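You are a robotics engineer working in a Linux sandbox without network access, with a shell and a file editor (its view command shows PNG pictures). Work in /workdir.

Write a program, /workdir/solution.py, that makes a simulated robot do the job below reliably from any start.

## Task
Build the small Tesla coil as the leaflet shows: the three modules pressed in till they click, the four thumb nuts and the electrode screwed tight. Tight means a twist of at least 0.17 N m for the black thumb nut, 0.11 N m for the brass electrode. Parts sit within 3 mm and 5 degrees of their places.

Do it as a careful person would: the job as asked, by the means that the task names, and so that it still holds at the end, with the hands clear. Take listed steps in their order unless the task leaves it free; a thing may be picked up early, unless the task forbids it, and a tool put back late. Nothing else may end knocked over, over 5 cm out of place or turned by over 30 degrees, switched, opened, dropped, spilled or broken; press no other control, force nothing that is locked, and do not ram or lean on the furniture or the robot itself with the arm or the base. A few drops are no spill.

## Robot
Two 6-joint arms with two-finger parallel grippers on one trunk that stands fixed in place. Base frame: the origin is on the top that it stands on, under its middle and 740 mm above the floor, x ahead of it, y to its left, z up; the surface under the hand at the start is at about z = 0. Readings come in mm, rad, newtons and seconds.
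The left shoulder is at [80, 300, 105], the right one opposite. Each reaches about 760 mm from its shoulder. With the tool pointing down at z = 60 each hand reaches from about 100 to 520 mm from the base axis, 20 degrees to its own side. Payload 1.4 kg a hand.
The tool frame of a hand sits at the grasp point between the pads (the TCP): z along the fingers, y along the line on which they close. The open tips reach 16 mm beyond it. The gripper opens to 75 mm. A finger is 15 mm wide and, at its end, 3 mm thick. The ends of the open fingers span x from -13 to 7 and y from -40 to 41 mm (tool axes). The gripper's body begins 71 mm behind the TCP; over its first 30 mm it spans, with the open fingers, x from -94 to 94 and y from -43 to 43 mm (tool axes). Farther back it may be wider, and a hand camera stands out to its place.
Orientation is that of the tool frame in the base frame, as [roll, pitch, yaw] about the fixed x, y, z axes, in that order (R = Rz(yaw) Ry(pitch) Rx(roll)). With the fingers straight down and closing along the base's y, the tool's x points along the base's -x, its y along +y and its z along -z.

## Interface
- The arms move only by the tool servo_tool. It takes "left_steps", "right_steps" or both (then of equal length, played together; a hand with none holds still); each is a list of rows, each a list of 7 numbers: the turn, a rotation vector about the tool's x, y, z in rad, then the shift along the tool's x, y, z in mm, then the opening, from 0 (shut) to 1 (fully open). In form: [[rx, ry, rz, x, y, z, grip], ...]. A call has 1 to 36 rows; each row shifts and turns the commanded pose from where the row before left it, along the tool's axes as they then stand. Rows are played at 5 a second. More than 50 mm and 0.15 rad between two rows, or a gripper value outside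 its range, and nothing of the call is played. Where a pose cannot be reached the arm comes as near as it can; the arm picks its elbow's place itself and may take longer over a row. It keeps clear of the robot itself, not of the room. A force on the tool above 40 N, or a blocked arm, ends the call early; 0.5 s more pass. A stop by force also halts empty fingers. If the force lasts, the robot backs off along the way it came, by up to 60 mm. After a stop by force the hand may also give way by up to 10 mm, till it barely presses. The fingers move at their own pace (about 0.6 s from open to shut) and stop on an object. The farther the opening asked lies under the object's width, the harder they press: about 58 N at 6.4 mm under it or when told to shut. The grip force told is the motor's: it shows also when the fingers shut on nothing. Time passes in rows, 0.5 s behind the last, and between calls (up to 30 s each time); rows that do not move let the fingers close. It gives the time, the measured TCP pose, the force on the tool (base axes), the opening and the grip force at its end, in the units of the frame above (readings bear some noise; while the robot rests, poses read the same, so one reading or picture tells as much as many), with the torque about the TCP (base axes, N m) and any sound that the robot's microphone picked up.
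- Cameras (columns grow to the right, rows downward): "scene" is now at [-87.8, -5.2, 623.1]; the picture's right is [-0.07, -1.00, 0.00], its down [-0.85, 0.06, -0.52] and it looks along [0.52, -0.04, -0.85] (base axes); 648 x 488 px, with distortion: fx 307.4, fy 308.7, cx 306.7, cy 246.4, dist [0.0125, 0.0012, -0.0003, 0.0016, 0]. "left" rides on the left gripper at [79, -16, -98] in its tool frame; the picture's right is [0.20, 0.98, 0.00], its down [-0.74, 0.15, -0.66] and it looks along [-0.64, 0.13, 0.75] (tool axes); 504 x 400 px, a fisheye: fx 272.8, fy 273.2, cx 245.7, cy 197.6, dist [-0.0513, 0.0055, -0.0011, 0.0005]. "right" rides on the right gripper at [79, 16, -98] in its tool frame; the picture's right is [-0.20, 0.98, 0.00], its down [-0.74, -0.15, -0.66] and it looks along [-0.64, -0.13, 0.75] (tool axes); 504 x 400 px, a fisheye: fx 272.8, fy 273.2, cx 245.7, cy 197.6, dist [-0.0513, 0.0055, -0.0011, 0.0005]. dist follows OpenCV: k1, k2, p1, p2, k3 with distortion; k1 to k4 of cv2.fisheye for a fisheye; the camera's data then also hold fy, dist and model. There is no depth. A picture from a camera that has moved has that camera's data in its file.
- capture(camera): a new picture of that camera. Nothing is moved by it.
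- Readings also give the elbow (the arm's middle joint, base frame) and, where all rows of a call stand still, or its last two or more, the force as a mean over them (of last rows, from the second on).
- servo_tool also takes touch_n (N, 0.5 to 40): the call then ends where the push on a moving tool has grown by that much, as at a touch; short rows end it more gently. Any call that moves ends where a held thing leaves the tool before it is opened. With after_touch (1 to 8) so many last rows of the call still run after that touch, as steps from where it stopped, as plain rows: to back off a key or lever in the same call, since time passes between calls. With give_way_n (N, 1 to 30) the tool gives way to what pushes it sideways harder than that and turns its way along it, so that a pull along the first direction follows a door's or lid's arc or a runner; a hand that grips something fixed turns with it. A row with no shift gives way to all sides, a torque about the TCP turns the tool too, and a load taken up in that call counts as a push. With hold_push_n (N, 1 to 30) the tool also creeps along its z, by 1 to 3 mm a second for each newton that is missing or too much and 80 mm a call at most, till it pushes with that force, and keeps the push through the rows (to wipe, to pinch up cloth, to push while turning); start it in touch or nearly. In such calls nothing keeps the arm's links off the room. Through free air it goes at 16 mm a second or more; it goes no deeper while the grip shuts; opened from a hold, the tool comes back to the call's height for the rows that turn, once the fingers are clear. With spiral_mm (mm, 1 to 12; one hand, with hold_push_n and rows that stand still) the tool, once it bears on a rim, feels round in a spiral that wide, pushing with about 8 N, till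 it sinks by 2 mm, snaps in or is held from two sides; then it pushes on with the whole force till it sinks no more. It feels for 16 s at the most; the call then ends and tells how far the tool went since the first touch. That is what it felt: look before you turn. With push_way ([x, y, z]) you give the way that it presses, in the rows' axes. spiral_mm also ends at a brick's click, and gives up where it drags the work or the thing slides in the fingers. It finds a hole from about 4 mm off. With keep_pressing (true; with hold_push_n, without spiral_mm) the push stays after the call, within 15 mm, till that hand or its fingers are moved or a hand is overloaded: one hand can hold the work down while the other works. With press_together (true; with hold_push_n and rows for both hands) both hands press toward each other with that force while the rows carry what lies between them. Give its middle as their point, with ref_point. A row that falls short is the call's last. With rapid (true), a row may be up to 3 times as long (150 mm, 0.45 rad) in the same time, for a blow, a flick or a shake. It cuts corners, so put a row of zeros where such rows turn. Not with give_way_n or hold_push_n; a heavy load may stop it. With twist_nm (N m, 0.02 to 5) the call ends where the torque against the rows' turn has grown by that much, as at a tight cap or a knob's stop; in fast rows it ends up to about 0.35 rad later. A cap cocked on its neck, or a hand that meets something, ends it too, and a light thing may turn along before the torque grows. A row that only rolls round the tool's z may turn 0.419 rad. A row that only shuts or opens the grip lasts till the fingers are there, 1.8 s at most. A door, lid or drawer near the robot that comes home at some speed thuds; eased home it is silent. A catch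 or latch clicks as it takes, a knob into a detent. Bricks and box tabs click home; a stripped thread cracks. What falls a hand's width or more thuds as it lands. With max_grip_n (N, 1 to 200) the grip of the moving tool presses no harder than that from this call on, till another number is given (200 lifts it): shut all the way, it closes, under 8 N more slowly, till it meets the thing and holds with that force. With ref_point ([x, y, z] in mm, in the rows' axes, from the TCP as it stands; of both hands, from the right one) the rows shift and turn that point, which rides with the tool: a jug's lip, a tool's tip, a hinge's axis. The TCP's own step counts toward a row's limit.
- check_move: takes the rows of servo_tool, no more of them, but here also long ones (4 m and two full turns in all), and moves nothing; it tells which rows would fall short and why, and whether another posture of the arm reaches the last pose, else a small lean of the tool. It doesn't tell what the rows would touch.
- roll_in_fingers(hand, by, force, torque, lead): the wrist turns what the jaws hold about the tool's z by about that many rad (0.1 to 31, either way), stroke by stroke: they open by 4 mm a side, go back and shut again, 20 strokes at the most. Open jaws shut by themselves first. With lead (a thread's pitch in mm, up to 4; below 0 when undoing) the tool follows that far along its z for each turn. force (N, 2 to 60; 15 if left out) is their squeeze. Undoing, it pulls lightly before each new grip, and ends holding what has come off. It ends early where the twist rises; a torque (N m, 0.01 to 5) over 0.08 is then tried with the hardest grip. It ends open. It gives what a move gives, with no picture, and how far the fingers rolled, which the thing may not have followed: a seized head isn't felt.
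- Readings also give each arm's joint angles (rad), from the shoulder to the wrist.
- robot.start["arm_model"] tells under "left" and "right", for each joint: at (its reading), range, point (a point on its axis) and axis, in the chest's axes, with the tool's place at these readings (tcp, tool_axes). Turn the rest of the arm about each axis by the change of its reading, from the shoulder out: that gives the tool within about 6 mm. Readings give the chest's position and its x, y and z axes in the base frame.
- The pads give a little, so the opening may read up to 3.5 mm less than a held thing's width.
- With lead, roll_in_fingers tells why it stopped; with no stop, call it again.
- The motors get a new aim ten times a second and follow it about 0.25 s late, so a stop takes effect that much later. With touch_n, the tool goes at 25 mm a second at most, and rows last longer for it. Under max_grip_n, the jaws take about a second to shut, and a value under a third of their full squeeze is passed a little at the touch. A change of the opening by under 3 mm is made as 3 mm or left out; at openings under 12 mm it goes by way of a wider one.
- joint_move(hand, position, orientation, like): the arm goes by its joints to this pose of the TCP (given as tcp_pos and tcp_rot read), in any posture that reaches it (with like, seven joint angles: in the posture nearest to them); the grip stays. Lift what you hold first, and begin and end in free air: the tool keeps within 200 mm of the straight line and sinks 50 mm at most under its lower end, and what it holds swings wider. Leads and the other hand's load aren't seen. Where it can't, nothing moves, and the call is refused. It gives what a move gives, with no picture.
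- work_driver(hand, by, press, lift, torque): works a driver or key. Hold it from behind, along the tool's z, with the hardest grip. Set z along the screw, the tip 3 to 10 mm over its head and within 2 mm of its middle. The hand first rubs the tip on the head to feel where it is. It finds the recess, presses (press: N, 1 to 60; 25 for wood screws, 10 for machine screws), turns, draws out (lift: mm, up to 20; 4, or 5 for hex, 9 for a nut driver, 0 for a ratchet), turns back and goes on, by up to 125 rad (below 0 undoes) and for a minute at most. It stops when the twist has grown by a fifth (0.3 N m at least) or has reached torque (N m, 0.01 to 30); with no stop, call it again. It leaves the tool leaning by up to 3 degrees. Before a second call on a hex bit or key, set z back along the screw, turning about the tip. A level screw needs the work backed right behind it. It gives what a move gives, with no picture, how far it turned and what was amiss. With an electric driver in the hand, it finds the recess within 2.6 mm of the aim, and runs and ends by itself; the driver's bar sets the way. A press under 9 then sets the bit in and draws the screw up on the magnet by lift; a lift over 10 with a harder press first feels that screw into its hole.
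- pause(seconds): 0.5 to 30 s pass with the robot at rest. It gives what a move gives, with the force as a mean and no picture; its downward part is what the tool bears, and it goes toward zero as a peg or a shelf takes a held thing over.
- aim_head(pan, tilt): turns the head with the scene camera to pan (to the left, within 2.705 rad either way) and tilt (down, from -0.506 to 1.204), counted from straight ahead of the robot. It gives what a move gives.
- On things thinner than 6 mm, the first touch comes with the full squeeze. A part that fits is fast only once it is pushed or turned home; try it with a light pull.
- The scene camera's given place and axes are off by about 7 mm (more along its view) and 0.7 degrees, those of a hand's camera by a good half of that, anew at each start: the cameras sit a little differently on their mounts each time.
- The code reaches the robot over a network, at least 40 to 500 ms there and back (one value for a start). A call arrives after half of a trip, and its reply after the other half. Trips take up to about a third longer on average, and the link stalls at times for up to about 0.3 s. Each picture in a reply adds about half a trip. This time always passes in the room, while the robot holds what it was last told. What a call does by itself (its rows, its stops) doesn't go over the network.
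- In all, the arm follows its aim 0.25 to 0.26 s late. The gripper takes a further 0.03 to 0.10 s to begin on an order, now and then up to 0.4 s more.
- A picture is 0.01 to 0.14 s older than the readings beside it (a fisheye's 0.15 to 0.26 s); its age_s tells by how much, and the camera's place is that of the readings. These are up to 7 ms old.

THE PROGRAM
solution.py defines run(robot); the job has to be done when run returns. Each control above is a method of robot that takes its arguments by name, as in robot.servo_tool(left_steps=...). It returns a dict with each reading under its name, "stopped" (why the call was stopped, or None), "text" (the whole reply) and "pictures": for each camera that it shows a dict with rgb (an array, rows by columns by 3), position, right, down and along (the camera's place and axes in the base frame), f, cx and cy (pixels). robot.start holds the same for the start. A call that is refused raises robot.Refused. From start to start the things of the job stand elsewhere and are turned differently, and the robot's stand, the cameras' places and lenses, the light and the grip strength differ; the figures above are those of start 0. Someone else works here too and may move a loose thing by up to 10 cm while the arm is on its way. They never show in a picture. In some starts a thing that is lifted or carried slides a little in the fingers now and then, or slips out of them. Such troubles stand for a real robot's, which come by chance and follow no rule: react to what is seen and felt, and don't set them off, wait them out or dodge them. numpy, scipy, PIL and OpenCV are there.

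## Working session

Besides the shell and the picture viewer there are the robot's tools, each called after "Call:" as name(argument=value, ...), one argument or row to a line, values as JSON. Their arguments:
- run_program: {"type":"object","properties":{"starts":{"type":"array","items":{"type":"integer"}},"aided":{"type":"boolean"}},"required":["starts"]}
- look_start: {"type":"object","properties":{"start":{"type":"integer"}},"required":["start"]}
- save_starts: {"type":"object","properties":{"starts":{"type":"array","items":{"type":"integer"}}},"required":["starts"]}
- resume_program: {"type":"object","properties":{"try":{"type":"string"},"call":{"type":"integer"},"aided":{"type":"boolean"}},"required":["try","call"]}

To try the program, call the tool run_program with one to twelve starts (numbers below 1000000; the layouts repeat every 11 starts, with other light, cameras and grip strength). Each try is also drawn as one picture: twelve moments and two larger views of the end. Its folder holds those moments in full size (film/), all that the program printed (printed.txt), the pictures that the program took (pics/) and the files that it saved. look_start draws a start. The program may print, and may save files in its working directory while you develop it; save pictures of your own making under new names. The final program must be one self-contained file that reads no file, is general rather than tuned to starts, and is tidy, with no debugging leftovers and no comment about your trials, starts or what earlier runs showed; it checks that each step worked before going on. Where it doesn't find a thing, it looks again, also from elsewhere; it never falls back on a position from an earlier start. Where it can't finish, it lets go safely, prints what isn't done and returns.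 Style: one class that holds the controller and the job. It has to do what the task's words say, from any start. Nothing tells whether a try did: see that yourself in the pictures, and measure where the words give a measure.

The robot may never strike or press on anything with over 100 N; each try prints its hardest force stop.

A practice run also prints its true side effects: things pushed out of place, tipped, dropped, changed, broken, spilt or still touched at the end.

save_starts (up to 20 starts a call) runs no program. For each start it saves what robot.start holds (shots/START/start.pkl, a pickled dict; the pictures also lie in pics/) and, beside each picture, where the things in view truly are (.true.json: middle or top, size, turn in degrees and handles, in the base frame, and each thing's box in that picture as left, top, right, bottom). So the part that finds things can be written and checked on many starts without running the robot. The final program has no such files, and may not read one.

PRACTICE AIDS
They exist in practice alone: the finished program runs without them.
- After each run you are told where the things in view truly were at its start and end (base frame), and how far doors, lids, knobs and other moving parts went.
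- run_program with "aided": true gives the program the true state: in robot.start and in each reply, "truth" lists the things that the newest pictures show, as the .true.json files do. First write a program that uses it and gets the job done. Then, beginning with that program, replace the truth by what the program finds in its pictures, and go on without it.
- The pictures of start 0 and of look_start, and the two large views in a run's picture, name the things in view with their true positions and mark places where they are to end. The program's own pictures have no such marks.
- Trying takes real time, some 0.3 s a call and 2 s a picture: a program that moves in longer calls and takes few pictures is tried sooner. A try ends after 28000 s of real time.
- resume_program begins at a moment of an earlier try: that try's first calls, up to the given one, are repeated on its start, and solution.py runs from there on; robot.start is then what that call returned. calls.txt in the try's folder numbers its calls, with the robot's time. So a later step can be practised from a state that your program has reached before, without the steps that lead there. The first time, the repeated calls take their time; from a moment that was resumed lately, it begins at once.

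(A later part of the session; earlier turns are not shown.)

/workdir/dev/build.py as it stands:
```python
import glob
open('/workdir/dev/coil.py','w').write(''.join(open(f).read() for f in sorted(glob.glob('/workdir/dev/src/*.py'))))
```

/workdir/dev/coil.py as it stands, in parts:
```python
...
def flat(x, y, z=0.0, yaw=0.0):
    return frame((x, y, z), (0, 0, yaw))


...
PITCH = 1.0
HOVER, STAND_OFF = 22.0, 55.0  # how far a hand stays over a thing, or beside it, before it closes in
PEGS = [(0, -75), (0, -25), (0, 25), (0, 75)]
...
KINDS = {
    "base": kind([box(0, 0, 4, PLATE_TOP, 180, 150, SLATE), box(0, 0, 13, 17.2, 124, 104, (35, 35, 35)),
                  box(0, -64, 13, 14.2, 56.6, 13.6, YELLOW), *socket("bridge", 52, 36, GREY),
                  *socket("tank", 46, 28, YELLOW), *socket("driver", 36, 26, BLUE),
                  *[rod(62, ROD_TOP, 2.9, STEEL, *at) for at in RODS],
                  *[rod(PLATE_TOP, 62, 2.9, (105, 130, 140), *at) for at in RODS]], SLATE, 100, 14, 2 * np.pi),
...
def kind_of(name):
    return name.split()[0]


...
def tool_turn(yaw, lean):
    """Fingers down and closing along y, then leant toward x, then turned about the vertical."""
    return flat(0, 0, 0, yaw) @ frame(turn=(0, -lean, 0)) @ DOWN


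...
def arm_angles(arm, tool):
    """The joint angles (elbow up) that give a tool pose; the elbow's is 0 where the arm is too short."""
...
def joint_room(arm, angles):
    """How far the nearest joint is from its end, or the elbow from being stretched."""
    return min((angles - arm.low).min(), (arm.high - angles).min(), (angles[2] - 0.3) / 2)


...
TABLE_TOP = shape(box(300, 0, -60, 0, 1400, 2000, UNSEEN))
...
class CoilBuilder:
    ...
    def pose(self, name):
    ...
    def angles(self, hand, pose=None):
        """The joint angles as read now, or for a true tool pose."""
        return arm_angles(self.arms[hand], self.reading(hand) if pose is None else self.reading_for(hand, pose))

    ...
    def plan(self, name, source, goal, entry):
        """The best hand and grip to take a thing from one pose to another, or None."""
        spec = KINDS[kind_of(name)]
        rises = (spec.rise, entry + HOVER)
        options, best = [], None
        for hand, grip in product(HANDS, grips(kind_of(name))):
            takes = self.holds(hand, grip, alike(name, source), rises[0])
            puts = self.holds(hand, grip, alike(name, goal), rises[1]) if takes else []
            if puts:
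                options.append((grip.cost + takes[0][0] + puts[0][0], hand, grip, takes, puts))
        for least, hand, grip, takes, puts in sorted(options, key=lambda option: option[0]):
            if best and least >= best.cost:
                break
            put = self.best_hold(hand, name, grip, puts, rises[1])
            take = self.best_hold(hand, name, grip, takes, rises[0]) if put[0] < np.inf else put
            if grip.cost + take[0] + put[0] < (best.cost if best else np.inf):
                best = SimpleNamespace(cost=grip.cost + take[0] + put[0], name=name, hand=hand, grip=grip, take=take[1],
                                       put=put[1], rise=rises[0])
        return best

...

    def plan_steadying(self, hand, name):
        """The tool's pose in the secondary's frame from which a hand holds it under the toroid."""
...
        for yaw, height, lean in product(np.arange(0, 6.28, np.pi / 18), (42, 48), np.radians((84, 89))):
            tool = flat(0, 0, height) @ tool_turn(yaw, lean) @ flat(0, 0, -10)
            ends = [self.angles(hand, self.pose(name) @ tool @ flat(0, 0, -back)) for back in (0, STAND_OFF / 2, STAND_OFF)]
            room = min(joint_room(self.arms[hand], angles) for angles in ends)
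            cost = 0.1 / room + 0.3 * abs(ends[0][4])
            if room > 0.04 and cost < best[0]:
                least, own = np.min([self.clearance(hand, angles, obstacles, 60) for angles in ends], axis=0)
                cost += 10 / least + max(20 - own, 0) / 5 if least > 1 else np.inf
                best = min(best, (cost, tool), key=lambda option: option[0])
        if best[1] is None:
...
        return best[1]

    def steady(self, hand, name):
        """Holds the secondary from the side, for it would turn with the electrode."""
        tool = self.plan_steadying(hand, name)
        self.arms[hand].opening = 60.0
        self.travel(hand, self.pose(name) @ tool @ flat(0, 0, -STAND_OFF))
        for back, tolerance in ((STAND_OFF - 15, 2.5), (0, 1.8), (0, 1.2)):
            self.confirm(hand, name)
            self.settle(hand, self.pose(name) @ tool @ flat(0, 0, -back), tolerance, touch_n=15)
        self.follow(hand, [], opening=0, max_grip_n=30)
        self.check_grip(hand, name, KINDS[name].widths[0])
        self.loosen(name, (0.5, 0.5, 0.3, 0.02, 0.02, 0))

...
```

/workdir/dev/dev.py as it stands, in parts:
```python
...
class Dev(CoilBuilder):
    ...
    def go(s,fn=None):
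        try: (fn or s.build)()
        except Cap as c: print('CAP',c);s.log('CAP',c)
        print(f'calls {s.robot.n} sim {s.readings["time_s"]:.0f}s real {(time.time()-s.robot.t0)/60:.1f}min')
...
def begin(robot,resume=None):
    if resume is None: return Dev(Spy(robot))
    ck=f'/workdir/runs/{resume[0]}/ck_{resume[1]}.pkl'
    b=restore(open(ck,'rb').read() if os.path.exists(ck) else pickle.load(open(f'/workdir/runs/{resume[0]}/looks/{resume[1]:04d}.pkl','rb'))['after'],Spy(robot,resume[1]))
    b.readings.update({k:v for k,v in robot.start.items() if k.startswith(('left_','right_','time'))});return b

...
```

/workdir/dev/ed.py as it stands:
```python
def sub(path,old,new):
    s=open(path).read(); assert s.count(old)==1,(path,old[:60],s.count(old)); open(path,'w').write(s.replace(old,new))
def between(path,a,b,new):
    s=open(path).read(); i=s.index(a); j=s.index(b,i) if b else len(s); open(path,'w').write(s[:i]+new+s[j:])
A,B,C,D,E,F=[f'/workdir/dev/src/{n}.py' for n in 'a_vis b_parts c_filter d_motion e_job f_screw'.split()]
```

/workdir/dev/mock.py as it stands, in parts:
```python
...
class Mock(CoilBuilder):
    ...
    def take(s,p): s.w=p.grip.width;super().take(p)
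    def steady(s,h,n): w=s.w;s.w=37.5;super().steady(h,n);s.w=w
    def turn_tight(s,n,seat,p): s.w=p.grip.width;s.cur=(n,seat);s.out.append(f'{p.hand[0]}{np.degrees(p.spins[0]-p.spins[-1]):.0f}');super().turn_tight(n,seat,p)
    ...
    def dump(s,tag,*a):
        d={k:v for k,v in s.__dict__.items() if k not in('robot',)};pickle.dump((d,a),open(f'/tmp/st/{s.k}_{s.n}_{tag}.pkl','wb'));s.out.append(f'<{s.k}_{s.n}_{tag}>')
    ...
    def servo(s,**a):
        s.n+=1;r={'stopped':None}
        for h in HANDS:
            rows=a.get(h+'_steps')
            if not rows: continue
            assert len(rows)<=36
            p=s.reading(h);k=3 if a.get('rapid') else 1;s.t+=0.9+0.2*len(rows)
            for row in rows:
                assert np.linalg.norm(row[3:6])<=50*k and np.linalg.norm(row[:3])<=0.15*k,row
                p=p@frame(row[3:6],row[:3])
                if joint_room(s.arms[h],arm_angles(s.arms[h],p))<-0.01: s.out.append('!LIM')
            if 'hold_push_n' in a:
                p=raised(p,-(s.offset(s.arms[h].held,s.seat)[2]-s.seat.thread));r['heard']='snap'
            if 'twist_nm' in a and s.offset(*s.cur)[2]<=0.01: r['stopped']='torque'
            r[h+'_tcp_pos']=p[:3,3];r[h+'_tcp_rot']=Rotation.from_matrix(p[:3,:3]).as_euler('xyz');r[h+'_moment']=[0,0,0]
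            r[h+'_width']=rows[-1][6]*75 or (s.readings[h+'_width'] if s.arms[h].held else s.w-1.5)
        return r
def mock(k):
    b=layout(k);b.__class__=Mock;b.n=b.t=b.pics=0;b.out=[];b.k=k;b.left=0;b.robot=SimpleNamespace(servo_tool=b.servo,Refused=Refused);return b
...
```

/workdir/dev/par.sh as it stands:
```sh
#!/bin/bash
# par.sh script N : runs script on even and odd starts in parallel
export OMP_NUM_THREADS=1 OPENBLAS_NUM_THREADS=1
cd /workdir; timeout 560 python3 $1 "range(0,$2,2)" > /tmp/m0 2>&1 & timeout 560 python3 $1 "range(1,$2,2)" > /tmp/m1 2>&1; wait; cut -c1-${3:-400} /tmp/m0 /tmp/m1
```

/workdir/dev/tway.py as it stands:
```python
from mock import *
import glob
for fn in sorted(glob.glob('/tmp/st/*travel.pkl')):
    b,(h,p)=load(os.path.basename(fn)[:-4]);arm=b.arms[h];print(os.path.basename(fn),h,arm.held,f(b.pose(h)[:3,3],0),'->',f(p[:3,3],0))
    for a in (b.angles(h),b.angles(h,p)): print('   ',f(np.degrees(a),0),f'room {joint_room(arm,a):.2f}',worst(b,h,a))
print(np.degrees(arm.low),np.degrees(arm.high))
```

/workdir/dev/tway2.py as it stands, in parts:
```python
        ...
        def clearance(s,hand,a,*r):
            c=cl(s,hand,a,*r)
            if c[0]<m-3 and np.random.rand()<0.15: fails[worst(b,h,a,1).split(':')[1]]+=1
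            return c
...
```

```bash
cd /workdir; cat dev/tscrew.py; python3 - <<'E'
import sys; sys.path.insert(0,'dev')
from ed import *
sub(E,'''        spec = KINDS[kind_of(name)]
        rises = (spec.rise, entry + HOVER)
''','''        spec = KINDS[kind_of(name)]
        rises = (spec.rise, max(spec.rise, entry + HOVER))
''')
sub(B,"HOVER, STAND_OFF = 22.0, 55.0","HOVER, STAND_OFF = 22.0, 85.0")
between(F,"    def plan_steadying","    def steady",'''    def plan_steadying(self, hand, name):
        """The tool's pose in the secondary's frame from which a hand holds it under the toroid."""
        obstacles, best = self.obstacles(hand, name) + [(TABLE_TOP, np.eye(4), 0)], (np.inf, None)
        for yaw, height, lean in product(np.arange(0, 6.28, np.pi / 18), (42, 48), np.radians((84, 89))):
            tool = flat(0, 0, height) @ tool_turn(yaw, lean) @ flat(0, 0, -10)
            ends = [self.angles(hand, self.pose(name) @ tool @ flat(0, 0, -back)) for back in np.linspace(0, STAND_OFF, 4)]
            room = min(joint_room(self.arms[hand], angles) for angles in ends)
            cost = 0.1 / room + 0.3 * abs(ends[0][4])
            if room > 0.04 and cost < best[0]:
                least, own = np.min([self.clearance(hand, angles, obstacles, 60) for angles in ends], axis=0)
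                cost += 10 / least + max(20 - own, 0) / 5 if least > 1 else np.inf
                best = min(best, (cost, tool), key=lambda option: option[0])
        if best[1] is None:
            raise RuntimeError(f"the {hand} hand cannot hold the {name}")
        return best[1]

''')
sub(F,"((STAND_OFF - 15, 2.5), (0, 1.8), (0, 1.2))","((42, 2.5), (0, 1.8), (0, 1.2))")
sub('dev/mock.py',"s.out.append('!LIM')","s.out.append(f'!LIM{np.argmin(np.minimum(s.arms[h].high-arm_angles(s.arms[h],p),arm_angles(s.arms[h],p)-s.arms[h].low))+1}:{sys._getframe(4).f_code.co_name}:{np.degrees(joint_room(s.arms[h],arm_angles(s.arms[h],p))):.0f}')")
sub('dev/mock.py',"super().steady(h,n);s.w=w","s.dump('steady',h,n);super().steady(h,n);s.w=w;s.out.append(f(np.degrees(s.angles(h)),0))")
E
python3 dev/build.py; rm /tmp/st/*; bash dev/par.sh dev/mock.py 11 600; python3 dev/tway.py
```

```text
from layouts import *
for s in eval(sys.argv[1]):
    b=layout(s);o=[];t=time.time();cnt={}
    for seat in SEATS:
        cnt[seat.kind]=cnt.get(seat.kind,0)+1;n=seat.kind if KINDS[seat.kind].count==1 else f'{seat.kind} {cnt[seat.kind]}'
        b.add(n,seat.kind,seat.parent,seat.local,np.zeros(6))
        if seat.twist:
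            d=lambda p:f"{p.hand[0]}{np.degrees(np.arccos(-p.grip.tool[2,2])):.0f}/{np.degrees(p.spins[0]-p.spins[-1]):.0f}"
            try:
                p=b.plan_strokes(n,seat,HANDS);o.append(d(p))
                if n=='electrode':
                    h=HANDS[p.hand=='left'];put(b,p.hand,b.seat_pose(seat)@flat(0,0,40,p.spins.mean())@p.grip.tool);t1=time.time()
                    tool=b.plan_steadying(h,'secondary');P=b.pose('secondary')@tool;A=b.angles(h,P)
                    o+=[f"hold {tool[2,3]:.0f} lean {np.degrees(np.arccos(-tool[2,2])):.0f} {f(np.degrees(A),0)} {f(b.clearance(h,A,b.obstacles(h,['secondary']),60))} {time.time()-t1:.1f}s"];put(b,h,P)
                    o.append(d(b.plan_strokes(n,seat,[p.hand])))
            except Setback as e: o.append(str(e))
    print(s,f(b.pose('base')[:2,3],0),f'{time.time()-t:.0f}s',', '.join(o),flush=True)
0 calls 534 pics 182 sim 1212 cpu 70 driL tanL briL insL insL insL insL decR nutL l240 nutL l240 nutL r240 nutL l240 priR secR (stop 4s) colR* (travel 4s) colR torR eleR <0_481_steady> [81 -10 143 -35 40 5] l105 
   The coil is built.
2 calls 538 pics 176 sim 1224 cpu 44 driL tanR briR insR insL insR insL decR nutL r232 nutL r202 nutL r240 nutL l232 priR secR colR torR eleR <2_475_steady> [-72 8 133 -50 -38 -1] r82 
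   The coil is built.
4 calls 522 pics 176 sim 1148 cpu 50 driL tanR briR insR insR insR insR decR nutR (travel 4s) r225 nutL r240 nutR r247 nutL r240 priR secR colR torR eleR <4_459_steady> [-56 16 115 -35 27 3] r82 
   The coil is built.
6 calls 514 pics 175 sim 1119 cpu 65 driR tanR briR insR insR insR insR decR (travel 6s) nutR r240 nutR r232 nutR r217 nutL r240 priR secR colR torR eleR <6_456_steady> [-56 22 107 -31 35 4] r90 
   The coil is built.
8 calls 600 pics 187 sim 1260 cpu 50 driR tanR briL insR insR insR insL decR nutR r247 nutL r240 nutR r52 nutL r240 priR secR colR torR eleR <8_537_steady> [-57 15 117 -34 33 4] r82 
   The coil is built.
10 calls 517 pics 174 sim 1178 cpu 62 driL tanR briL insL insL insL (travel 13s) insL decR nutR r232 nutL l232 nutL r240 nutL l240 priR secR colR torR eleR <10_464_steady> [-40 4 129 -34 50 7] r105 
   The coil is built.
1 calls 586 pics 185 sim 1223 cpu 46 driR tanR briR insR insR insR insL decR nutR r240 nutL r240 nutR r60 nutL r247 priR secR colR torR eleR <1_523_steady> [-57 18 112 -33 35 4] r82 
   The coil is built.
3 calls 514 pics 175 sim 1128 cpu 52 driR tanR briR (travel 4s) insR insR insR insR decR nutR r240 nutR r240 nutR r247 nutL r232 priR secR colR torR eleR <3_456_steady> [-53 21 108 -33 28 3] r90 
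   The coil is built.
5 calls 525 pics 175 sim 1184 cpu 45 driR tanR briL insR insL insL insL decR nutL r225 nutL l232 nutL r247 nutL l232 priR secR colR torR eleR <5_467_steady> [-45 3 131 -36 42 5] r90 
   The coil is built.
7 calls 527 pics 176 sim 1184 cpu 45 driL tanL briL insL insL insL insL decL nutL l232 nutL l232 nutL l232 nutL l247 priR secL colL torR eleL <7_464_steady> [55 9 124 -37 -25 -3] l82 
   The coil is built.
9 calls 533 pics 182 sim 1188 cpu 84 driL tanL briL insL insL insL insL decR nutL r232 nutL l240 nutL l240 nutL l240 priR secR (stop 23s) colR* colL torR eleR <9_480_steady> (travel 5s) [81 -10 143 -34 44 6] l105 
   The coil is built.Traceback (most recent call last):
  File "/workdir/dev/tway.py", line 6, in <module>
    print(np.degrees(arm.low),np.degrees(arm.high))
                     ^^^
NameError: name 'arm' is not defined
```

```bash
cd /workdir
cat > solution.py <<'E'
import sys; sys.path.insert(0,'/workdir/dev')
from dev import *
def run(robot):
    begin(robot).go()
E
```

```text
(no output)
```

Call:
run_program(
  starts=[2,3,4,5],
)

```text
start 2: the program ran to its end; ended at 1466 s after 743 calls; force stops 0; side effects: coil secondary is still touched; coil electrode is still touched; picture: runs/028_start2/film.png
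truly, at the start (base frame, mm): coil base middle [299.0, -69.0, 41.0], turned -103.0 degrees; white insulator middle [215.0, 145.0, 34.0], turned -84.0 degrees; white insulator middle [264.0, 150.0, 34.0], turned -84.0 degrees; white insulator middle [314.0, 155.0, 34.0], turned -84.0 degrees; white insulator middle [364.0, 160.0, 34.0], turned -84.0 degrees; brown deck plate middle [221.0, -293.0, 16.0], turned -85.0 degrees; red primary coil middle [297.0, -443.0, 17.0], turned -106.0 degrees; slim secondary coil middle [464.0, -183.0, 72.0], turned -60.0 degrees; small toroid middle [417.0, -325.0, 14.0], turned -68.0 degrees; finned bridge module middle [136.0, 82.0, 17.0], turned -104.0 degrees; yellow tank capacitor middle [216.0, 80.0, 17.0], turned -69.0 degrees; blue driver module middle [346.0, 85.0, 13.0], turned -94.0 degrees; black thumb nut middle [392.0, 279.0, 7.0], turned 172.0 degrees; black thumb nut middle [371.0, 214.0, 7.0], turned 168.0 degrees; black thumb nut middle [153.0, 200.0, 7.0], turned 150.0 degrees; black thumb nut middle [277.0, 219.0, 7.0], turned -177.0 degrees
truly, at the end (base frame, mm): coil base middle [299.0, -68.0, 41.0], turned -103.0 degrees; white insulator middle [225.0, -127.0, 38.0], turned -114.0 degrees; white insulator middle [259.0, 17.0, 38.0], turned -107.0 degrees; white insulator middle [339.0, -154.0, 38.0], turned -103.0 degrees; white insulator middle [373.0, -10.0, 38.0], turned -91.0 degrees; brown deck plate middle [299.0, -69.0, 77.0], turned -103.0 degrees; red primary coil middle [299.0, -69.0, 84.0], turned -48.0 degrees; slim secondary coil middle [298.0, -69.0, 145.0], turned -31.0 degrees; small toroid middle [298.0, -69.0, 206.0], turned -24.0 degrees; finned bridge module middle [322.0,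 -41.0, 35.0], turned -103.0 degrees; yellow tank capacitor middle [307.0, -105.0, 35.0], turned -103.0 degrees; blue driver module middle [266.0, -61.0, 31.0], turned -103.0 degrees; black thumb nut middle [225.0, -127.0, 73.0], turned 101.0 degrees; black thumb nut middle [340.0, -154.0, 73.0], turned 111.0 degrees; black thumb nut middle [258.0, 17.0, 73.0], turned 35.0 degrees; black thumb nut middle [373.0, -10.0, 73.0], turned 128.0 degrees
#317 Setback: the nut 1 is not where it was.
#333 Setback: the base is not where it was.
#512 Setback: the collar slipped out of the fingers.
#684 Setback: the electrode does not get tight.
CAP cap
calls 743 sim 1466s real 62.0min

start 3: the program ran to its end; ended at 262 s after 105 calls; force stops 0; side effects: none; picture: runs/028_start3/film.png
truly, at the start (base frame, mm): coil base middle [309.0, -176.0, 41.0], turned -86.0 degrees; white insulator middle [129.0, 58.0, 34.0], turned -95.0 degrees; white insulator middle [179.0, 54.0, 34.0], turned -95.0 degrees; white insulator middle [229.0, 49.0, 34.0], turned -95.0 degrees; white insulator middle [279.0, 45.0, 34.0], turned -95.0 degrees; brown deck plate middle [226.0, -389.0, 16.0], turned -81.0 degrees; red primary coil middle [272.0, -572.0, 17.0], turned -92.0 degrees; slim secondary coil middle [393.0, -325.0, 72.0], turned -97.0 degrees; brass collar middle [131.0, -540.0, 6.0], turned -105.0 degrees; small toroid middle [509.0, -378.0, 14.0], turned -98.0 degrees; finned bridge module middle [119.0, -97.0, 17.0], turned -67.0 degrees; yellow tank capacitor middle [187.0, -16.0, 17.0], turned -90.0 degrees; blue driver module middle [294.0, -36.0, 13.0], turned -56.0 degrees; black thumb nut middle [374.0, 160.0, 7.0], turned 147.0 degrees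; black thumb nut middle [337.0, 52.0, 7.0], turned -173.0 degrees; black thumb nut middle [313.0, 137.0, 7.0], turned 148.0 degrees
truly, at the end (base frame, mm): coil base middle [309.0, -176.0, 41.0], turned -86.0 degrees; white insulator middle [128.0, 60.0, 34.0], turned -92.0 degrees; white insulator middle [178.0, 58.0, 34.0], turned -93.0 degrees; white insulator middle [228.0, 55.0, 34.0], turned -93.0 degrees; white insulator middle [278.0, 54.0, 34.0], turned -71.0 degrees; brown deck plate middle [226.0, -389.0, 16.0], turned -81.0 degrees; red primary coil middle [272.0, -572.0, 17.0], turned -92.0 degrees; slim secondary coil middle [393.0, -325.0, 72.0], turned -97.0 degrees; brass collar middle [131.0, -540.0, 6.0], turned -105.0 degrees; small toroid middle [509.0, -378.0, 14.0], turned -98.0 degrees; finned bridge module middle [315.0, 41.0, 22.0], turned -46.0 degrees; yellow tank capacitor middle [327.0, -209.0, 35.0], turned -86.0 degrees; blue driver module middle [275.0, -178.0, 31.0], turned -86.0 degrees; black thumb nut middle [374.0, 160.0, 7.0], turned 147.0 degrees; black thumb nut middle [347.0, 61.0, 7.0], turned -149.0 degrees; black thumb nut middle [313.0, 137.0, 7.0], turned 148.0 degrees
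#60 Setback: the bridge is not where it was.
#76 Setback: the bridge slipped out of the fingers.
#86 Setback: no hand can take a bridge to its place.
#87 Setback: no hand can take a bridge to its place.
#91 Setback: the bridge is not where it was.
#97 Setback: the bridge is not where it was.
#103 Setback: the bridge is not where it was.
#105 Not done: bridge not in place, insulator not in place, insulator not in place, insulator not in place, insulator not in place, deck not in place, nut not in place, nut not in place, nut not in place, nut not in place, primary not in place, secondary not in place, collar not in place, toroid not in place, electrode not in place.
calls 105 sim 262s real 8.3min

start 4: the program ran to its end; ended at 1815 s after 726 calls; force stops 0; side effects: none; picture: runs/028_start4/film.png
truly, at the start (base frame, mm): coil base middle [278.0, -162.0, 41.0], turned -83.0 degrees; white insulator middle [179.0, 67.0, 34.0], turned -85.0 degrees; white insulator middle [229.0, 71.0, 34.0], turned -85.0 degrees; white insulator middle [279.0, 75.0, 34.0], turned -85.0 degrees; white insulator middle [329.0, 80.0, 34.0], turned -85.0 degrees; brown deck plate middle [222.0, -375.0, 16.0], turned -84.0 degrees; red primary coil middle [289.0, -544.0, 17.0], turned -122.0 degrees; slim secondary coil middle [408.0, -209.0, 72.0], turned -97.0 degrees; brass collar middle [213.0, -517.0, 6.0], turned -88.0 degrees; small toroid middle [474.0, -383.0, 14.0], turned -114.0 degrees; finned bridge module middle [139.0, -45.0, 17.0], turned -67.0 degrees; yellow tank capacitor middle [262.0, 6.0, 17.0], turned -85.0 degrees; blue driver module middle [401.0, -129.0, 13.0], turned -54.0 degrees; black thumb nut middle [402.0, 77.0,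 7.0], turned -151.0 degrees; black thumb nut middle [251.0, 176.0, 7.0], turned -178.0 degrees; black thumb nut middle [358.0, 158.0, 7.0], turned 165.0 degrees
truly, at the end (base frame, mm): coil base middle [278.0, -162.0, 41.0], turned -83.0 degrees; white insulator middle [229.0, -244.0, 38.0], turned -138.0 degrees; white insulator middle [210.0, -97.0, 38.0], turned -101.0 degrees; brown deck plate middle [277.0, -162.0, 77.0], turned -83.0 degrees; red primary coil middle [277.0, -163.0, 84.0], turned -31.0 degrees; slim secondary coil middle [436.0, -132.0, 19.0], turned 12.0 degrees; brass collar middle [213.0, -517.0, 6.0], turned -88.0 degrees; small toroid middle [474.0, -383.0, 14.0], turned -114.0 degrees; black thumb nut middle [346.0, -228.0, 73.0], turned 153.0 degrees; black thumb nut middle [210.0, -96.0, 73.0], turned 109.0 degrees; black thumb nut middle [327.0, -81.0, 73.0], turned 115.0 degrees; black thumb nut middle [229.0, -243.0, 73.0], turned 84.0 degrees; brass electrode middle [375.0, -507.0, 22.0], turned 156.0 degrees
#340 Setback: the nut 1 does not go in.
#486 Setback: the secondary is not where it was.
#526 Setback: the secondary is not to be seen.
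#566 Setback: the secondary is not to be seen.
#606 Setback: the secondary is not to be seen.
#646 Setback: the secondary is not to be seen.
#686 Setback: the secondary is not to be seen.
#726 Setback: the secondary is not to be seen.
CAP setbacks
calls 726 sim 1814s real 58.4min

start 5: the program ran to its end; ended at 1459 s after 710 calls; force stops 0; side effects: coil secondary is still touched; picture: runs/028_start5/film.png
truly, at the start (base frame, mm): coil base middle [268.0, -83.0, 41.0], turned -82.0 degrees; white insulator middle [163.0, 182.0, 34.0], turned -98.0 degrees; white insulator middle [213.0, 175.0, 34.0], turned -98.0 degrees; white insulator middle [262.0, 168.0, 34.0], turned -98.0 degrees; white insulator middle [312.0, 161.0, 34.0], turned -98.0 degrees; brown deck plate middle [217.0, -300.0, 16.0], turned -87.0 degrees; red primary coil middle [408.0, -359.0, 17.0], turned -118.0 degrees; slim secondary coil middle [413.0, -164.0, 72.0], turned -114.0 degrees; brass collar middle [336.0, -370.0, 6.0], turned -95.0 degrees; small toroid middle [511.0, -228.0, 14.0], turned -88.0 degrees; finned bridge module middle [127.0, 47.0, 17.0], turned -114.0 degrees; yellow tank capacitor middle [296.0, 73.0, 17.0], turned -79.0 degrees; blue driver module middle [243.0, 87.0, 13.0], turned -84.0 degrees; black thumb nut middle [373.0, 260.0, 7.0], turned -155.0 degrees; black thumb nut middle [224.0, 285.0, 7.0], turned -170.0 degrees; black thumb nut middle [301.0, 258.0, 7.0], turned 149.0 degrees
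truly, at the end (base frame, mm): coil base middle [268.0, -83.0, 41.0], turned -82.0 degrees; white insulator middle [200.0, -17.0, 38.0], turned -139.0 degrees; white insulator middle [220.0, -164.0, 38.0], turned -128.0 degrees; white insulator middle [317.0, -2.0, 38.0], turned -116.0 degrees; brown deck plate middle [267.0, -83.0, 77.0], turned -83.0 degrees; red primary coil middle [268.0, -84.0, 84.0], turned -71.0 degrees; slim secondary coil middle [266.0, -84.0, 145.0], turned -101.0 degrees; small toroid middle [265.0, -84.0, 206.0], turned -61.0 degrees; finned bridge module middle [280.0, -49.0, 35.0], turned -82.0 degrees; yellow tank capacitor middle [288.0, -114.0, 35.0], turned -82.0 degrees; blue driver module middle [234.0, -87.0, 31.0], turned -83.0 degrees; black thumb nut middle [317.0, -1.0, 73.0], turned 138.0 degrees; black thumb nut middle [200.0, -17.0, 73.0], turned 59.0 degrees; black thumb nut middle [336.0, -148.0, 73.0], turned 51.0 degrees; black thumb nut middle [219.0, -164.0, 73.0], turned -52.0 degrees; brass electrode middle [265.0, -84.0, 230.0], turned -139.0 degrees
#173 Setback: the base is not where it was.
#378 Setback: the nut 1 is not where it was.
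#671 Setback: the electrode does not get tight.
CAP cap
calls 710 sim 1459s real 62.0min
```

```bash
cd /workdir; for s in 2 5; do grep -E "=====|Setback|SEARCH" runs/028_start$s/log.txt | cut -c1-150; done
```

```text
#2 t4 SEARCH missing ['collar'] found 
#5 t20 SEARCH missing ['collar'] found []
#8 t28 SEARCH missing ['collar'] found []
#11 t36 SEARCH missing [] found [('collar', '[154 -429 -0]')]
#39 t87 ===== fill 0 driver [0.0 -0.1 0.5] real 2.6min 
#64 t134 ===== fill 1 tank [-0.1 -0.0 1.3] real 4.2min 
#84 t167 ===== fill 2 bridge [0.0 -0.1 0.9] real 5.5min 
#104 t198 ===== fill 3 insulator 3 [-0.0 -0.0 -0.2] real 6.8min 
#132 t259 ===== fill 4 insulator 4 [0.1 0.1 1.3] real 9.2min 
#157 t324 ===== fill 5 insulator 1 [-0.1 -0.2 0.2] real 11.8min 
#180 t384 ===== fill 6 insulator 2 [-0.2 0.1 0.7] real 14.1min 
#203 t417 ===== fill 7 deck [0.1 -0.1 0.9] real 15.2min 
#223 t446 ===== fill 8 nut 4 [0.2 0.1 6.2] real 16.1min 
#256 t541 ===== screw 8 nut 4 [0.1 0.1 0.0] real 20.0min 
#275 t571 ===== fill 9 nut 2 [-0.0 0.0 5.6] real 21.0min 
#313 t677 ===== screw 9 nut 2 [-0.2 -0.2 0.6] real 25.2min 
#317 t691 Setback: the nut 1 is not where it was.
#320 t698 SEARCH missing [] found [('nut 1', '[182 281 -0]')]
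#333 t720 Setback: the base is not where it was.
#336 t728 SEARCH missing ['base'] found []
#339 t737 SEARCH missing [] found [('base', '[295 -71 0]')]
#372 t785 ===== fill 10 nut 3 [0.1 -0.0 6.1] real 28.9min 
#407 t884 ===== screw 10 nut 3 [0.0 0.2 0.0] real 33.0min 
#426 t915 ===== fill 11 nut 1 [-0.1 0.1 5.3] real 33.9min 
#460 t1005 ===== screw 11 nut 1 [-0.3 -0.1 -0.0] real 37.6min 
#480 t1041 ===== fill 12 primary [-0.1 -0.1 0.5] real 38.6min 
#502 t1070 ===== fill 13 secondary [0.0 -0.1 -2.2] real 39.5min 
#512 t1089 Setback: the collar slipped out of the fingers.
#515 t1094 SEARCH missing [] found [('collar', '[253 -397 -0]')]
#541 t1134 ===== fill 14 collar [0.2 -0.0 3.9] real 41.5min 
#575 t1194 ===== fill 15 toroid [0.1 0.1 3.1] real 44.6min 
#593 t1226 ===== fill 16 electrode [0.1 0.0 5.7] real 45.8min 
#684 t1376 Setback: the electrode does not get tight.
#2 t4 SEARCH missing [] found 
#33 t76 ===== fill 0 driver [-0.0 -0.0 0.4] real 2.4min 
#55 t118 ===== fill 1 tank [0.0 0.1 -0.5] real 3.8min 
#81 t170 ===== fill 2 bridge [-0.2 -0.9 0.2] real 5.7min 
#104 t215 ===== fill 3 insulator 4 [-0.0 -0.0 -0.4] real 7.3min 
#130 t277 ===== fill 4 insulator 3 [-0.1 0.0 0.0] real 9.8min 
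#157 t346 ===== fill 5 insulator 2 [0.2 0.1 0.3] real 12.4min 
#173 t376 Setback: the base is not where it was.
#176 t386 SEARCH missing [] found [('base', '[272 -76 -0]')]
#212 t460 ===== fill 6 insulator 1 [-0.1 -0.1 -0.6] real 16.9min 
#234 t493 ===== fill 7 deck [0.2 -0.2 0.6] real 18.0min 
#254 t526 ===== fill 8 nut 3 [0.0 0.0 6.2] real 19.0min 
#290 t634 ===== screw 8 nut 3 [-0.2 0.0 0.7] real 23.3min 
#323 t690 ===== fill 9 nut 4 [-0.2 0.3 6.0] real 25.6min 
#357 t791 ===== screw 9 nut 4 [-0.3 0.0 -0.0] real 29.8min 
#378 t834 Setback: the nut 1 is not where it was.
#382 t846 SEARCH missing [] found [('nut 1', '[226 -160 73]')]
#416 t944 ===== screw 10 nut 1 [-0.2 0.1 0.0] real 35.5min 
#436 t974 ===== fill 11 nut 2 [-0.1 0.3 5.9] real 36.4min 
#476 t1082 ===== screw 11 nut 2 [-0.2 -0.0 0.4] real 40.5min 
#496 t1117 ===== fill 12 primary [0.2 0.2 0.3] real 41.5min 
#519 t1146 ===== fill 13 secondary [0.0 -0.1 -2.9] real 42.5min 
#541 t1194 ===== fill 14 collar [0.2 -0.1 3.8] real 45.0min 
#561 t1224 ===== fill 15 toroid [0.3 0.1 3.1] real 46.1min 
#581 t1255 ===== fill 16 electrode [0.0 0.2 5.8] real 47.1min 
#671 t1398 Setback: the electrode does not get tight.
```

```bash
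cd /workdir; awk '/===== fill 16/{p=1} p' runs/028_start5/log.txt | cut -c1-235 | sed -n '1,14p;60,100p'
```

```text
#581 t1255 ===== fill 16 electrode [0.0 0.2 5.8] real 47.1min 
#581 t1255 STROKES electrode right lean 40 [60 -45]
#582 t1258 servo r 3  d [-25.1 -24.5 -10.8][-1.3 0.8 -6.9] miss [0.1 0.8 1.0] F [1 0 2] M [0.02 -0.02 0.05] w 31.3 g 0.1 
#583 t1264 servo l 22  d [-15.5 -289.3 -293.0][-5.6 -5.2 -90.7] miss [-0.0 1.9 1.2] F [0 0 2] M [0.06 0.07 0.01] w 59.8 g 0.1 
#584 t1264 LOOK left secondary : lef m0.85 n109 s0.4 [0.0 0.0 0.0][0.0 0.0 0.0] | sec m0.72 n98 s2.2 [-2.8 -0.4 -0.2][0.1 -0.0 -0.3] | dec m0.69 n130 s1.9 [-0.0 -1.5 1.3][-0.1 0.0 0.1] | bas m0.42 n37 s0.9 [-0.3 0.0 -0.1][-0.0 0.1 0.1]
#585 t1268 servo l 4 {'touch_n': 15} d [-8.2 -47.0 -6.5][-0.5 -1.4 -0.8] miss [-2.8 -0.7 -2.6] F [-3 4 1] M [0.04 -0.01 -0.10] w 59.8 g 0.0 
#586 t1268 servo l 1 {'touch_n': 15} d [3.3 0.1 3.9][-0.0 0.1 0.3] miss [0.3 -0.7 1.4] F [-1 -1 -4] M [-0.02 -0.08 0.00] w 59.8 g 0.1 
#587 t1268 LOOK left secondary : lef m0.91 n123 s0.4 [0.0 0.0 0.0][0.0 0.0 0.0] | sec m0.74 n113 s4.7 [2.1 0.6 0.8][-0.1 0.1 0.2] | dec m0.66 n220 s1.8 [0.1 -0.3 0.6][0.1 0.0 0.2] | bas m0.38 n95 s0.3 [0.1 -0.0 0.0][0.0 -0.0 -0.0] | in
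#588 t1271 servo l 3 {'touch_n': 15} d [0.0 -40.6 -4.5][-0.2 1.5 0.4] miss [0.6 -0.4 -0.8] F [-2 2 1] M [0.03 0.02 -0.03] w 59.8 g 0.1 
#589 t1271 LOOK left secondary : lef m0.90 n79 s0.6 [0.0 0.0 0.0][0.0 0.0 -0.0] | sec m0.66 n111 s2.9 [-1.1 -0.6 -0.2][0.1 -0.1 -0.0] | dec m0.67 n219 s1.5 [-0.1 0.1 0.2][-0.0 0.1 0.0] | bas m0.35 n55 s1.0 [-0.3 0.0 -0.1][-0.0 0.0 0.0]
#590 t1273 servo l 1 {'touch_n': 15} d [-1.3 -1.0 1.3][-0.1 -0.4 -0.1] miss [1.0 -1.0 1.0] F [3 -3 -2] M [-0.02 0.02 -0.01] w 59.8 g 0.0 
#591 t1274 servo l 1 {'touch_n': 15} d [-1.6 1.0 -1.7][0.1 -0.1 0.2] miss [-0.6 -0.0 -0.7] F [-0 0 -4] M [-0.04 0.00 -0.01] w 59.8 g 0.0 
#592 t1276 servo l 1 {'max_grip_n': 30} d [0.3 0.3 0.5][-0.1 -0.3 0.1] miss [0.3 0.3 0.5] F [2 -1 0] M [-0.10 -0.04 -0.02] w 36.6 g 25.8 
#592 t1276 STROKES electrode right lean 40 [60 -45]
#638 t1356 LOOK right electrode : rig m0.81 n61 s0.1 [-0.0 -0.0 0.0][-0.0 -0.0 0.0] | ele m0.43 n40 s0.9 [0.2 0.0 -0.0][-0.0 0.0 -0.0] | tor m0.31 n40 s0.2 [0.0 -0.0 -0.1][0.0 -0.0 0.0] | dec m0.76 n44 s1.0 [0.3 0.0 -0.0][-0.0 -0.0 -0.
#639 t1359 servo r 29 {'rapid': True, 'max_grip_n': 200, 'twist_nm': 0.22} d [-0.1 0.3 0.3][0.0 -0.1 -0.9] miss [1.6 0.4 3.1] F [-1 -1 0] M [0.00 -0.04 -0.04] w 16.7 g 53.8 {'stopped': 'stopped in row 4 (right hand): the torque grew by
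#640 t1360 servo r 2 {'rapid': True} d [-0.3 -0.1 0.7][0.1 0.5 1.4] miss [-0.2 -0.2 -0.0] F [-4 -0 -3] M [-0.05 -0.06 -0.04] w 31.6 g 0.0 
#641 t1360 LOOK right electrode : rig m0.81 n60 s0.1 [-0.0 -0.0 0.0][-0.0 -0.0 0.0] | ele m0.41 n40 s0.7 [0.2 0.1 0.1][-0.0 0.0 -0.0] | tor m0.34 n37 s0.2 [0.0 0.1 0.0][-0.0 0.0 0.0] | dec m0.80 n42 s1.3 [-0.4 -0.1 -0.1][-0.0 0.0 0.0] 
#642 t1362 servo r 30 {'rapid': True, 'max_grip_n': 200, 'twist_nm': 0.22} d [-0.2 0.3 -0.1][0.0 -0.4 -1.1] miss [1.1 0.6 3.7] F [-3 -0 0] M [0.03 -0.05 -0.08] w 16.7 g 53.4 {'stopped': 'stopped in row 4 (right hand): the torque grew b
#643 t1364 servo r 2 {'rapid': True} d [0.4 -0.1 -0.7][-0.1 0.3 0.8] miss [0.0 -0.0 -0.9] F [-1 0 0] M [-0.02 -0.03 -0.07] w 31.6 g 0.1 
#644 t1364 LOOK right electrode : rig m0.82 n60 s0.1 [-0.0 -0.0 0.0][-0.0 -0.0 0.0] | ele m0.42 n40 s0.2 [0.0 0.1 0.0][-0.0 0.0 0.0] | tor m0.36 n40 s0.8 [-0.0 0.1 0.1][-0.0 -0.0 0.0] | dec m0.76 n43 s0.7 [0.2 -0.0 -0.1][-0.0 -0.0 -0.0
#645 t1366 servo r 29 {'rapid': True, 'max_grip_n': 200, 'twist_nm': 0.22} d [-0.1 0.1 0.2][0.2 -0.4 -0.5] miss [1.4 0.5 3.1] F [-3 -2 1] M [0.01 -0.03 -0.04] w 16.7 g 54.0 {'stopped': 'stopped in row 4 (right hand): the torque grew by
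#646 t1367 servo r 2 {'rapid': True} d [-0.1 -0.1 0.5][-0.1 0.3 0.4] miss [-0.2 -0.1 -0.2] F [-2 0 -2] M [0.00 -0.05 -0.04] w 31.6 g 0.1 
#647 t1367 LOOK right electrode : rig m0.81 n61 s0.1 [-0.0 -0.0 0.0][0.0 -0.0 0.0] | ele m0.39 n40 s0.2 [-0.0 0.0 -0.1][-0.0 0.0 0.0] | tor m0.31 n42 s0.2 [0.0 0.1 -0.0][-0.0 0.0 0.0] | dec m0.76 n44 s0.5 [-0.1 -0.1 -0.1][-0.0 0.0 0.0]
#648 t1369 servo r 29 {'rapid': True, 'max_grip_n': 200, 'twist_nm': 0.22} d [0.1 0.0 -0.1][0.0 -0.2 -0.5] miss [1.4 0.3 3.6] F [-3 0 -0] M [-0.01 -0.03 -0.07] w 16.7 g 54.1 {'stopped': 'stopped in row 4 (right hand): the torque grew b
#649 t1370 servo r 2 {'rapid': True} d [0.0 0.0 -0.4][-0.3 0.3 0.7] miss [0.0 -0.1 -0.6] F [-2 -0 -3] M [0.00 -0.02 -0.04] w 31.6 g 0.1 
#650 t1370 LOOK right electrode : rig m0.82 n60 s0.1 [-0.0 -0.0 0.0][-0.0 -0.0 0.0] | ele m0.42 n40 s0.4 [-0.1 0.0 -0.0][-0.0 -0.0 0.0] | tor m0.33 n38 s0.2 [0.0 0.0 0.0][-0.0 0.0 0.0] | dec m0.77 n45 s0.4 [0.0 -0.0 -0.1][-0.0 -0.0 -0.
#651 t1372 servo r 29 {'rapid': True, 'max_grip_n': 200, 'twist_nm': 0.22} d [-0.8 -0.3 -0.6][0.0 -0.2 -1.4] miss [0.8 -0.0 2.7] F [-2 0 0] M [0.02 0.02 -0.01] w 16.7 g 54.0 {'stopped': 'stopped in row 5 (right hand): the torque grew b
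#652 t1374 servo r 2 {'rapid': True} d [0.6 1.2 1.4][0.3 0.1 1.7] miss [-0.1 0.8 0.2] F [-3 -1 -4] M [0.04 0.01 -0.04] w 31.9 g 0.1 
#653 t1374 LOOK right electrode : rig m0.82 n60 s0.4 [-0.0 0.0 0.0][-0.0 -0.0 0.0] | ele m0.39 n42 s1.0 [-0.2 0.1 0.3][-0.0 -0.0 0.0] | tor m0.34 n39 s0.9 [-0.0 0.1 0.2][-0.0 0.0 0.0] | dec m0.77 n42 s1.6 [0.5 -0.0 0.0][-0.0 -0.1 -0.0]
#654 t1376 servo r 30 {'rapid': True, 'max_grip_n': 200, 'twist_nm': 0.22} d [-1.1 0.4 0.1][0.4 -0.3 -1.3] miss [0.2 1.5 3.8] F [-2 -1 1] M [0.05 -0.01 -0.04] w 16.7 g 53.2 {'stopped': 'stopped in row 4 (right hand): the torque grew by
#655 t1377 servo r 2 {'rapid': True} d [1.2 -1.2 -1.0][-0.7 0.4 0.9] miss [0.1 -0.1 -1.0] F [-2 0 -3] M [-0.02 -0.02 -0.05] w 31.6 g 0.0 
#656 t1377 LOOK right electrode : rig m0.82 n60 s0.2 [-0.0 -0.0 0.0][-0.0 -0.0 0.0] | ele m0.46 n40 s0.4 [-0.1 0.1 -0.1][-0.0 -0.0 0.0] | tor m0.32 n40 s0.4 [0.0 -0.0 -0.1][0.0 0.0 0.0] | dec m0.77 n44 s1.0 [0.3 -0.0 -0.1][-0.0 -0.0 -0
#657 t1379 servo r 29 {'rapid': True, 'max_grip_n': 200, 'twist_nm': 0.22} d [-0.6 0.2 -0.2][0.1 -0.1 -0.9] miss [0.9 0.5 2.8] F [-2 1 -0] M [0.04 -0.02 -0.04] w 16.7 g 54.1 {'stopped': 'stopped in row 4 (right hand): the torque grew b
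#658 t1381 servo r 2 {'rapid': True} d [0.3 -0.5 1.3][0.1 -0.3 1.0] miss [-0.2 -0.4 0.3] F [-1 -1 -2] M [-0.05 -0.03 -0.07] w 31.6 g 0.0 
#659 t1381 LOOK right electrode : rig m0.81 n60 s0.1 [0.0 -0.0 0.0][0.0 0.0 0.0] | ele m0.42 n40 s0.4 [-0.0 0.1 -0.2][-0.0 0.0 0.0] | tor m0.29 n40 s0.7 [0.0 -0.0 -0.2][0.0 0.0 -0.0] | dec m0.77 n43 s0.6 [0.2 -0.0 -0.0][-0.0 -0.0 -0.0]
#660 t1383 servo r 30 {'rapid': True, 'max_grip_n': 200, 'twist_nm': 0.22} d [-0.7 1.1 0.2][0.2 0.2 -1.1] miss [0.5 1.1 4.5] F [-2 -2 -1] M [0.03 -0.02 -0.03] w 16.7 g 53.8 {'stopped': 'stopped in row 4 (right hand): the torque grew by
#661 t1384 servo r 2 {'rapid': True} d [1.5 -1.1 -1.0][-0.3 -0.2 1.1] miss [0.6 -0.3 -0.3] F [-4 -0 -4] M [-0.01 -0.04 -0.05] w 31.6 g 0.0 
#662 t1384 LOOK right electrode : rig m0.81 n61 s0.2 [-0.0 0.0 0.0][-0.0 -0.0 0.0] | ele m0.41 n40 s0.9 [0.2 0.0 -0.2][-0.0 0.0 -0.0] | tor m0.33 n38 s0.4 [0.0 0.0 -0.1][0.0 -0.0 0.0] | dec m0.77 n43 s0.5 [0.1 0.0 -0.1][-0.0 -0.0 -0.0]
#663 t1386 servo r 30 {'rapid': True, 'max_grip_n': 200, 'twist_nm': 0.22} d [-1.0 0.4 -0.4][-0.1 0.1 -1.3] miss [0.9 0.5 3.3] F [-2 -1 0] M [0.05 -0.05 -0.09] w 16.7 g 53.5 {'stopped': 'stopped in row 4 (right hand): the torque grew b
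#664 t1388 servo r 2 {'rapid': True} d [1.7 -0.7 0.2][0.3 -0.2 1.4] miss [1.1 -0.6 -0.3] F [-3 -0 -2] M [-0.02 -0.05 -0.06] w 31.6 g 0.1 
#665 t1388 LOOK right electrode : rig m0.81 n61 s0.0 [0.0 -0.0 0.0][-0.0 -0.0 0.0] | ele m0.41 n40 s0.2 [0.0 0.1 0.0][-0.0 0.0 -0.0] | tor m0.32 n38 s0.1 [-0.0 0.0 -0.0][-0.0 0.0 0.0] | dec m0.77 n45 s0.3 [0.0 -0.1 -0.1][-0.0 -0.0 -0.0
#666 t1391 servo r 30 {'rapid': True, 'max_grip_n': 200, 'twist_nm': 0.22} d [-1.3 0.0 -0.6][-0.8 0.2 -4.5] miss [1.3 -0.2 2.9] F [-3 0 0] M [0.03 -0.03 -0.11] w 16.7 g 54.4 {'stopped': 'stopped in row 7 (right hand): the torque grew b
#667 t1392 servo r 2 {'rapid': True} d [0.0 0.4 0.7][0.8 -0.2 4.6] miss [-0.1 -0.2 -0.2] F [-3 -0 -2] M [-0.04 -0.02 -0.02] w 31.6 g 0.1 
#668 t1392 LOOK right electrode : rig m0.81 n61 s0.1 [0.0 -0.0 0.0][-0.0 -0.0 0.0] | ele m0.37 n40 s1.0 [0.3 0.1 0.4][-0.0 0.0 -0.0] | tor m0.38 n38 s0.7 [-0.0 0.2 0.2][-0.0 0.0 0.0] | dec m0.76 n45 s0.5 [0.1 -0.1 -0.1][-0.0 -0.0 -0.0]
#669 t1395 servo r 30 {'rapid': True, 'max_grip_n': 200, 'twist_nm': 0.22} d [0.2 0.4 0.4][-0.2 0.4 -0.4] miss [1.4 0.6 3.6] F [-4 -1 1] M [0.01 -0.04 -0.11] w 16.7 g 54.2 {'stopped': 'stopped in row 4 (right hand): the torque grew by 
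#670 t1396 servo r 4 {'rapid': True} d [-3.3 0.1 -4.1][-3.0 -1.3 -51.7] miss [-1.4 0.6 -0.1] F [1 -1 1] M [-0.03 0.01 0.07] w 31.6 g 0.1 
#671 t1398 servo r 3  d [-20.9 -20.9 38.4][0.1 -0.0 0.1] miss [1.1 1.8 0.6] F [0 -1 -3] M [0.06 -0.02 0.05] w 31.6 g 0.0 
#671 t1398 Setback: the electrode does not get tight.
#672 t1400 servo l 6  d [5.7 85.1 6.9][0.3 -0.0 -0.1] miss [0.7 -0.1 0.1] F [3 -2 -1] M [-0.06 0.00 0.06] w 60.5 g 0.1 
#673 t1401 servo r 3  d [-0.2 -0.7 24.1][0.1 -0.1 -0.1] miss [-0.4 -0.5 -0.8] F [-1 -1 -3] M [0.08 -0.02 0.06] w 31.6 g 0.1 
#673 t1401 STROKES electrode right lean 40 [60 -45]
#674 t1408 servo l 22  d [16.4 287.6 296.9][4.4 4.9 90.9] miss [-3.0 -2.1 4.3] F [-1 -1 2] M [0.03 -0.01 0.05] w 60.5 g 0.0 
#675 t1409 servo r 3  d [3.3 -6.2 -25.1][-0.2 0.6 5.8] miss [0.1 -2.1 -0.1] F [1 2 3] M [-0.02 0.06 -0.06] w 31.6 g 0.1 
#676 t1416 servo l 22  d [-32.5 -290.2 -296.5][-4.7 -4.3 -80.2] miss [0.8 -1.3 -1.1] F [-0 0 3] M [0.02 0.06 0.02] w 60.5 g 0.1 
```

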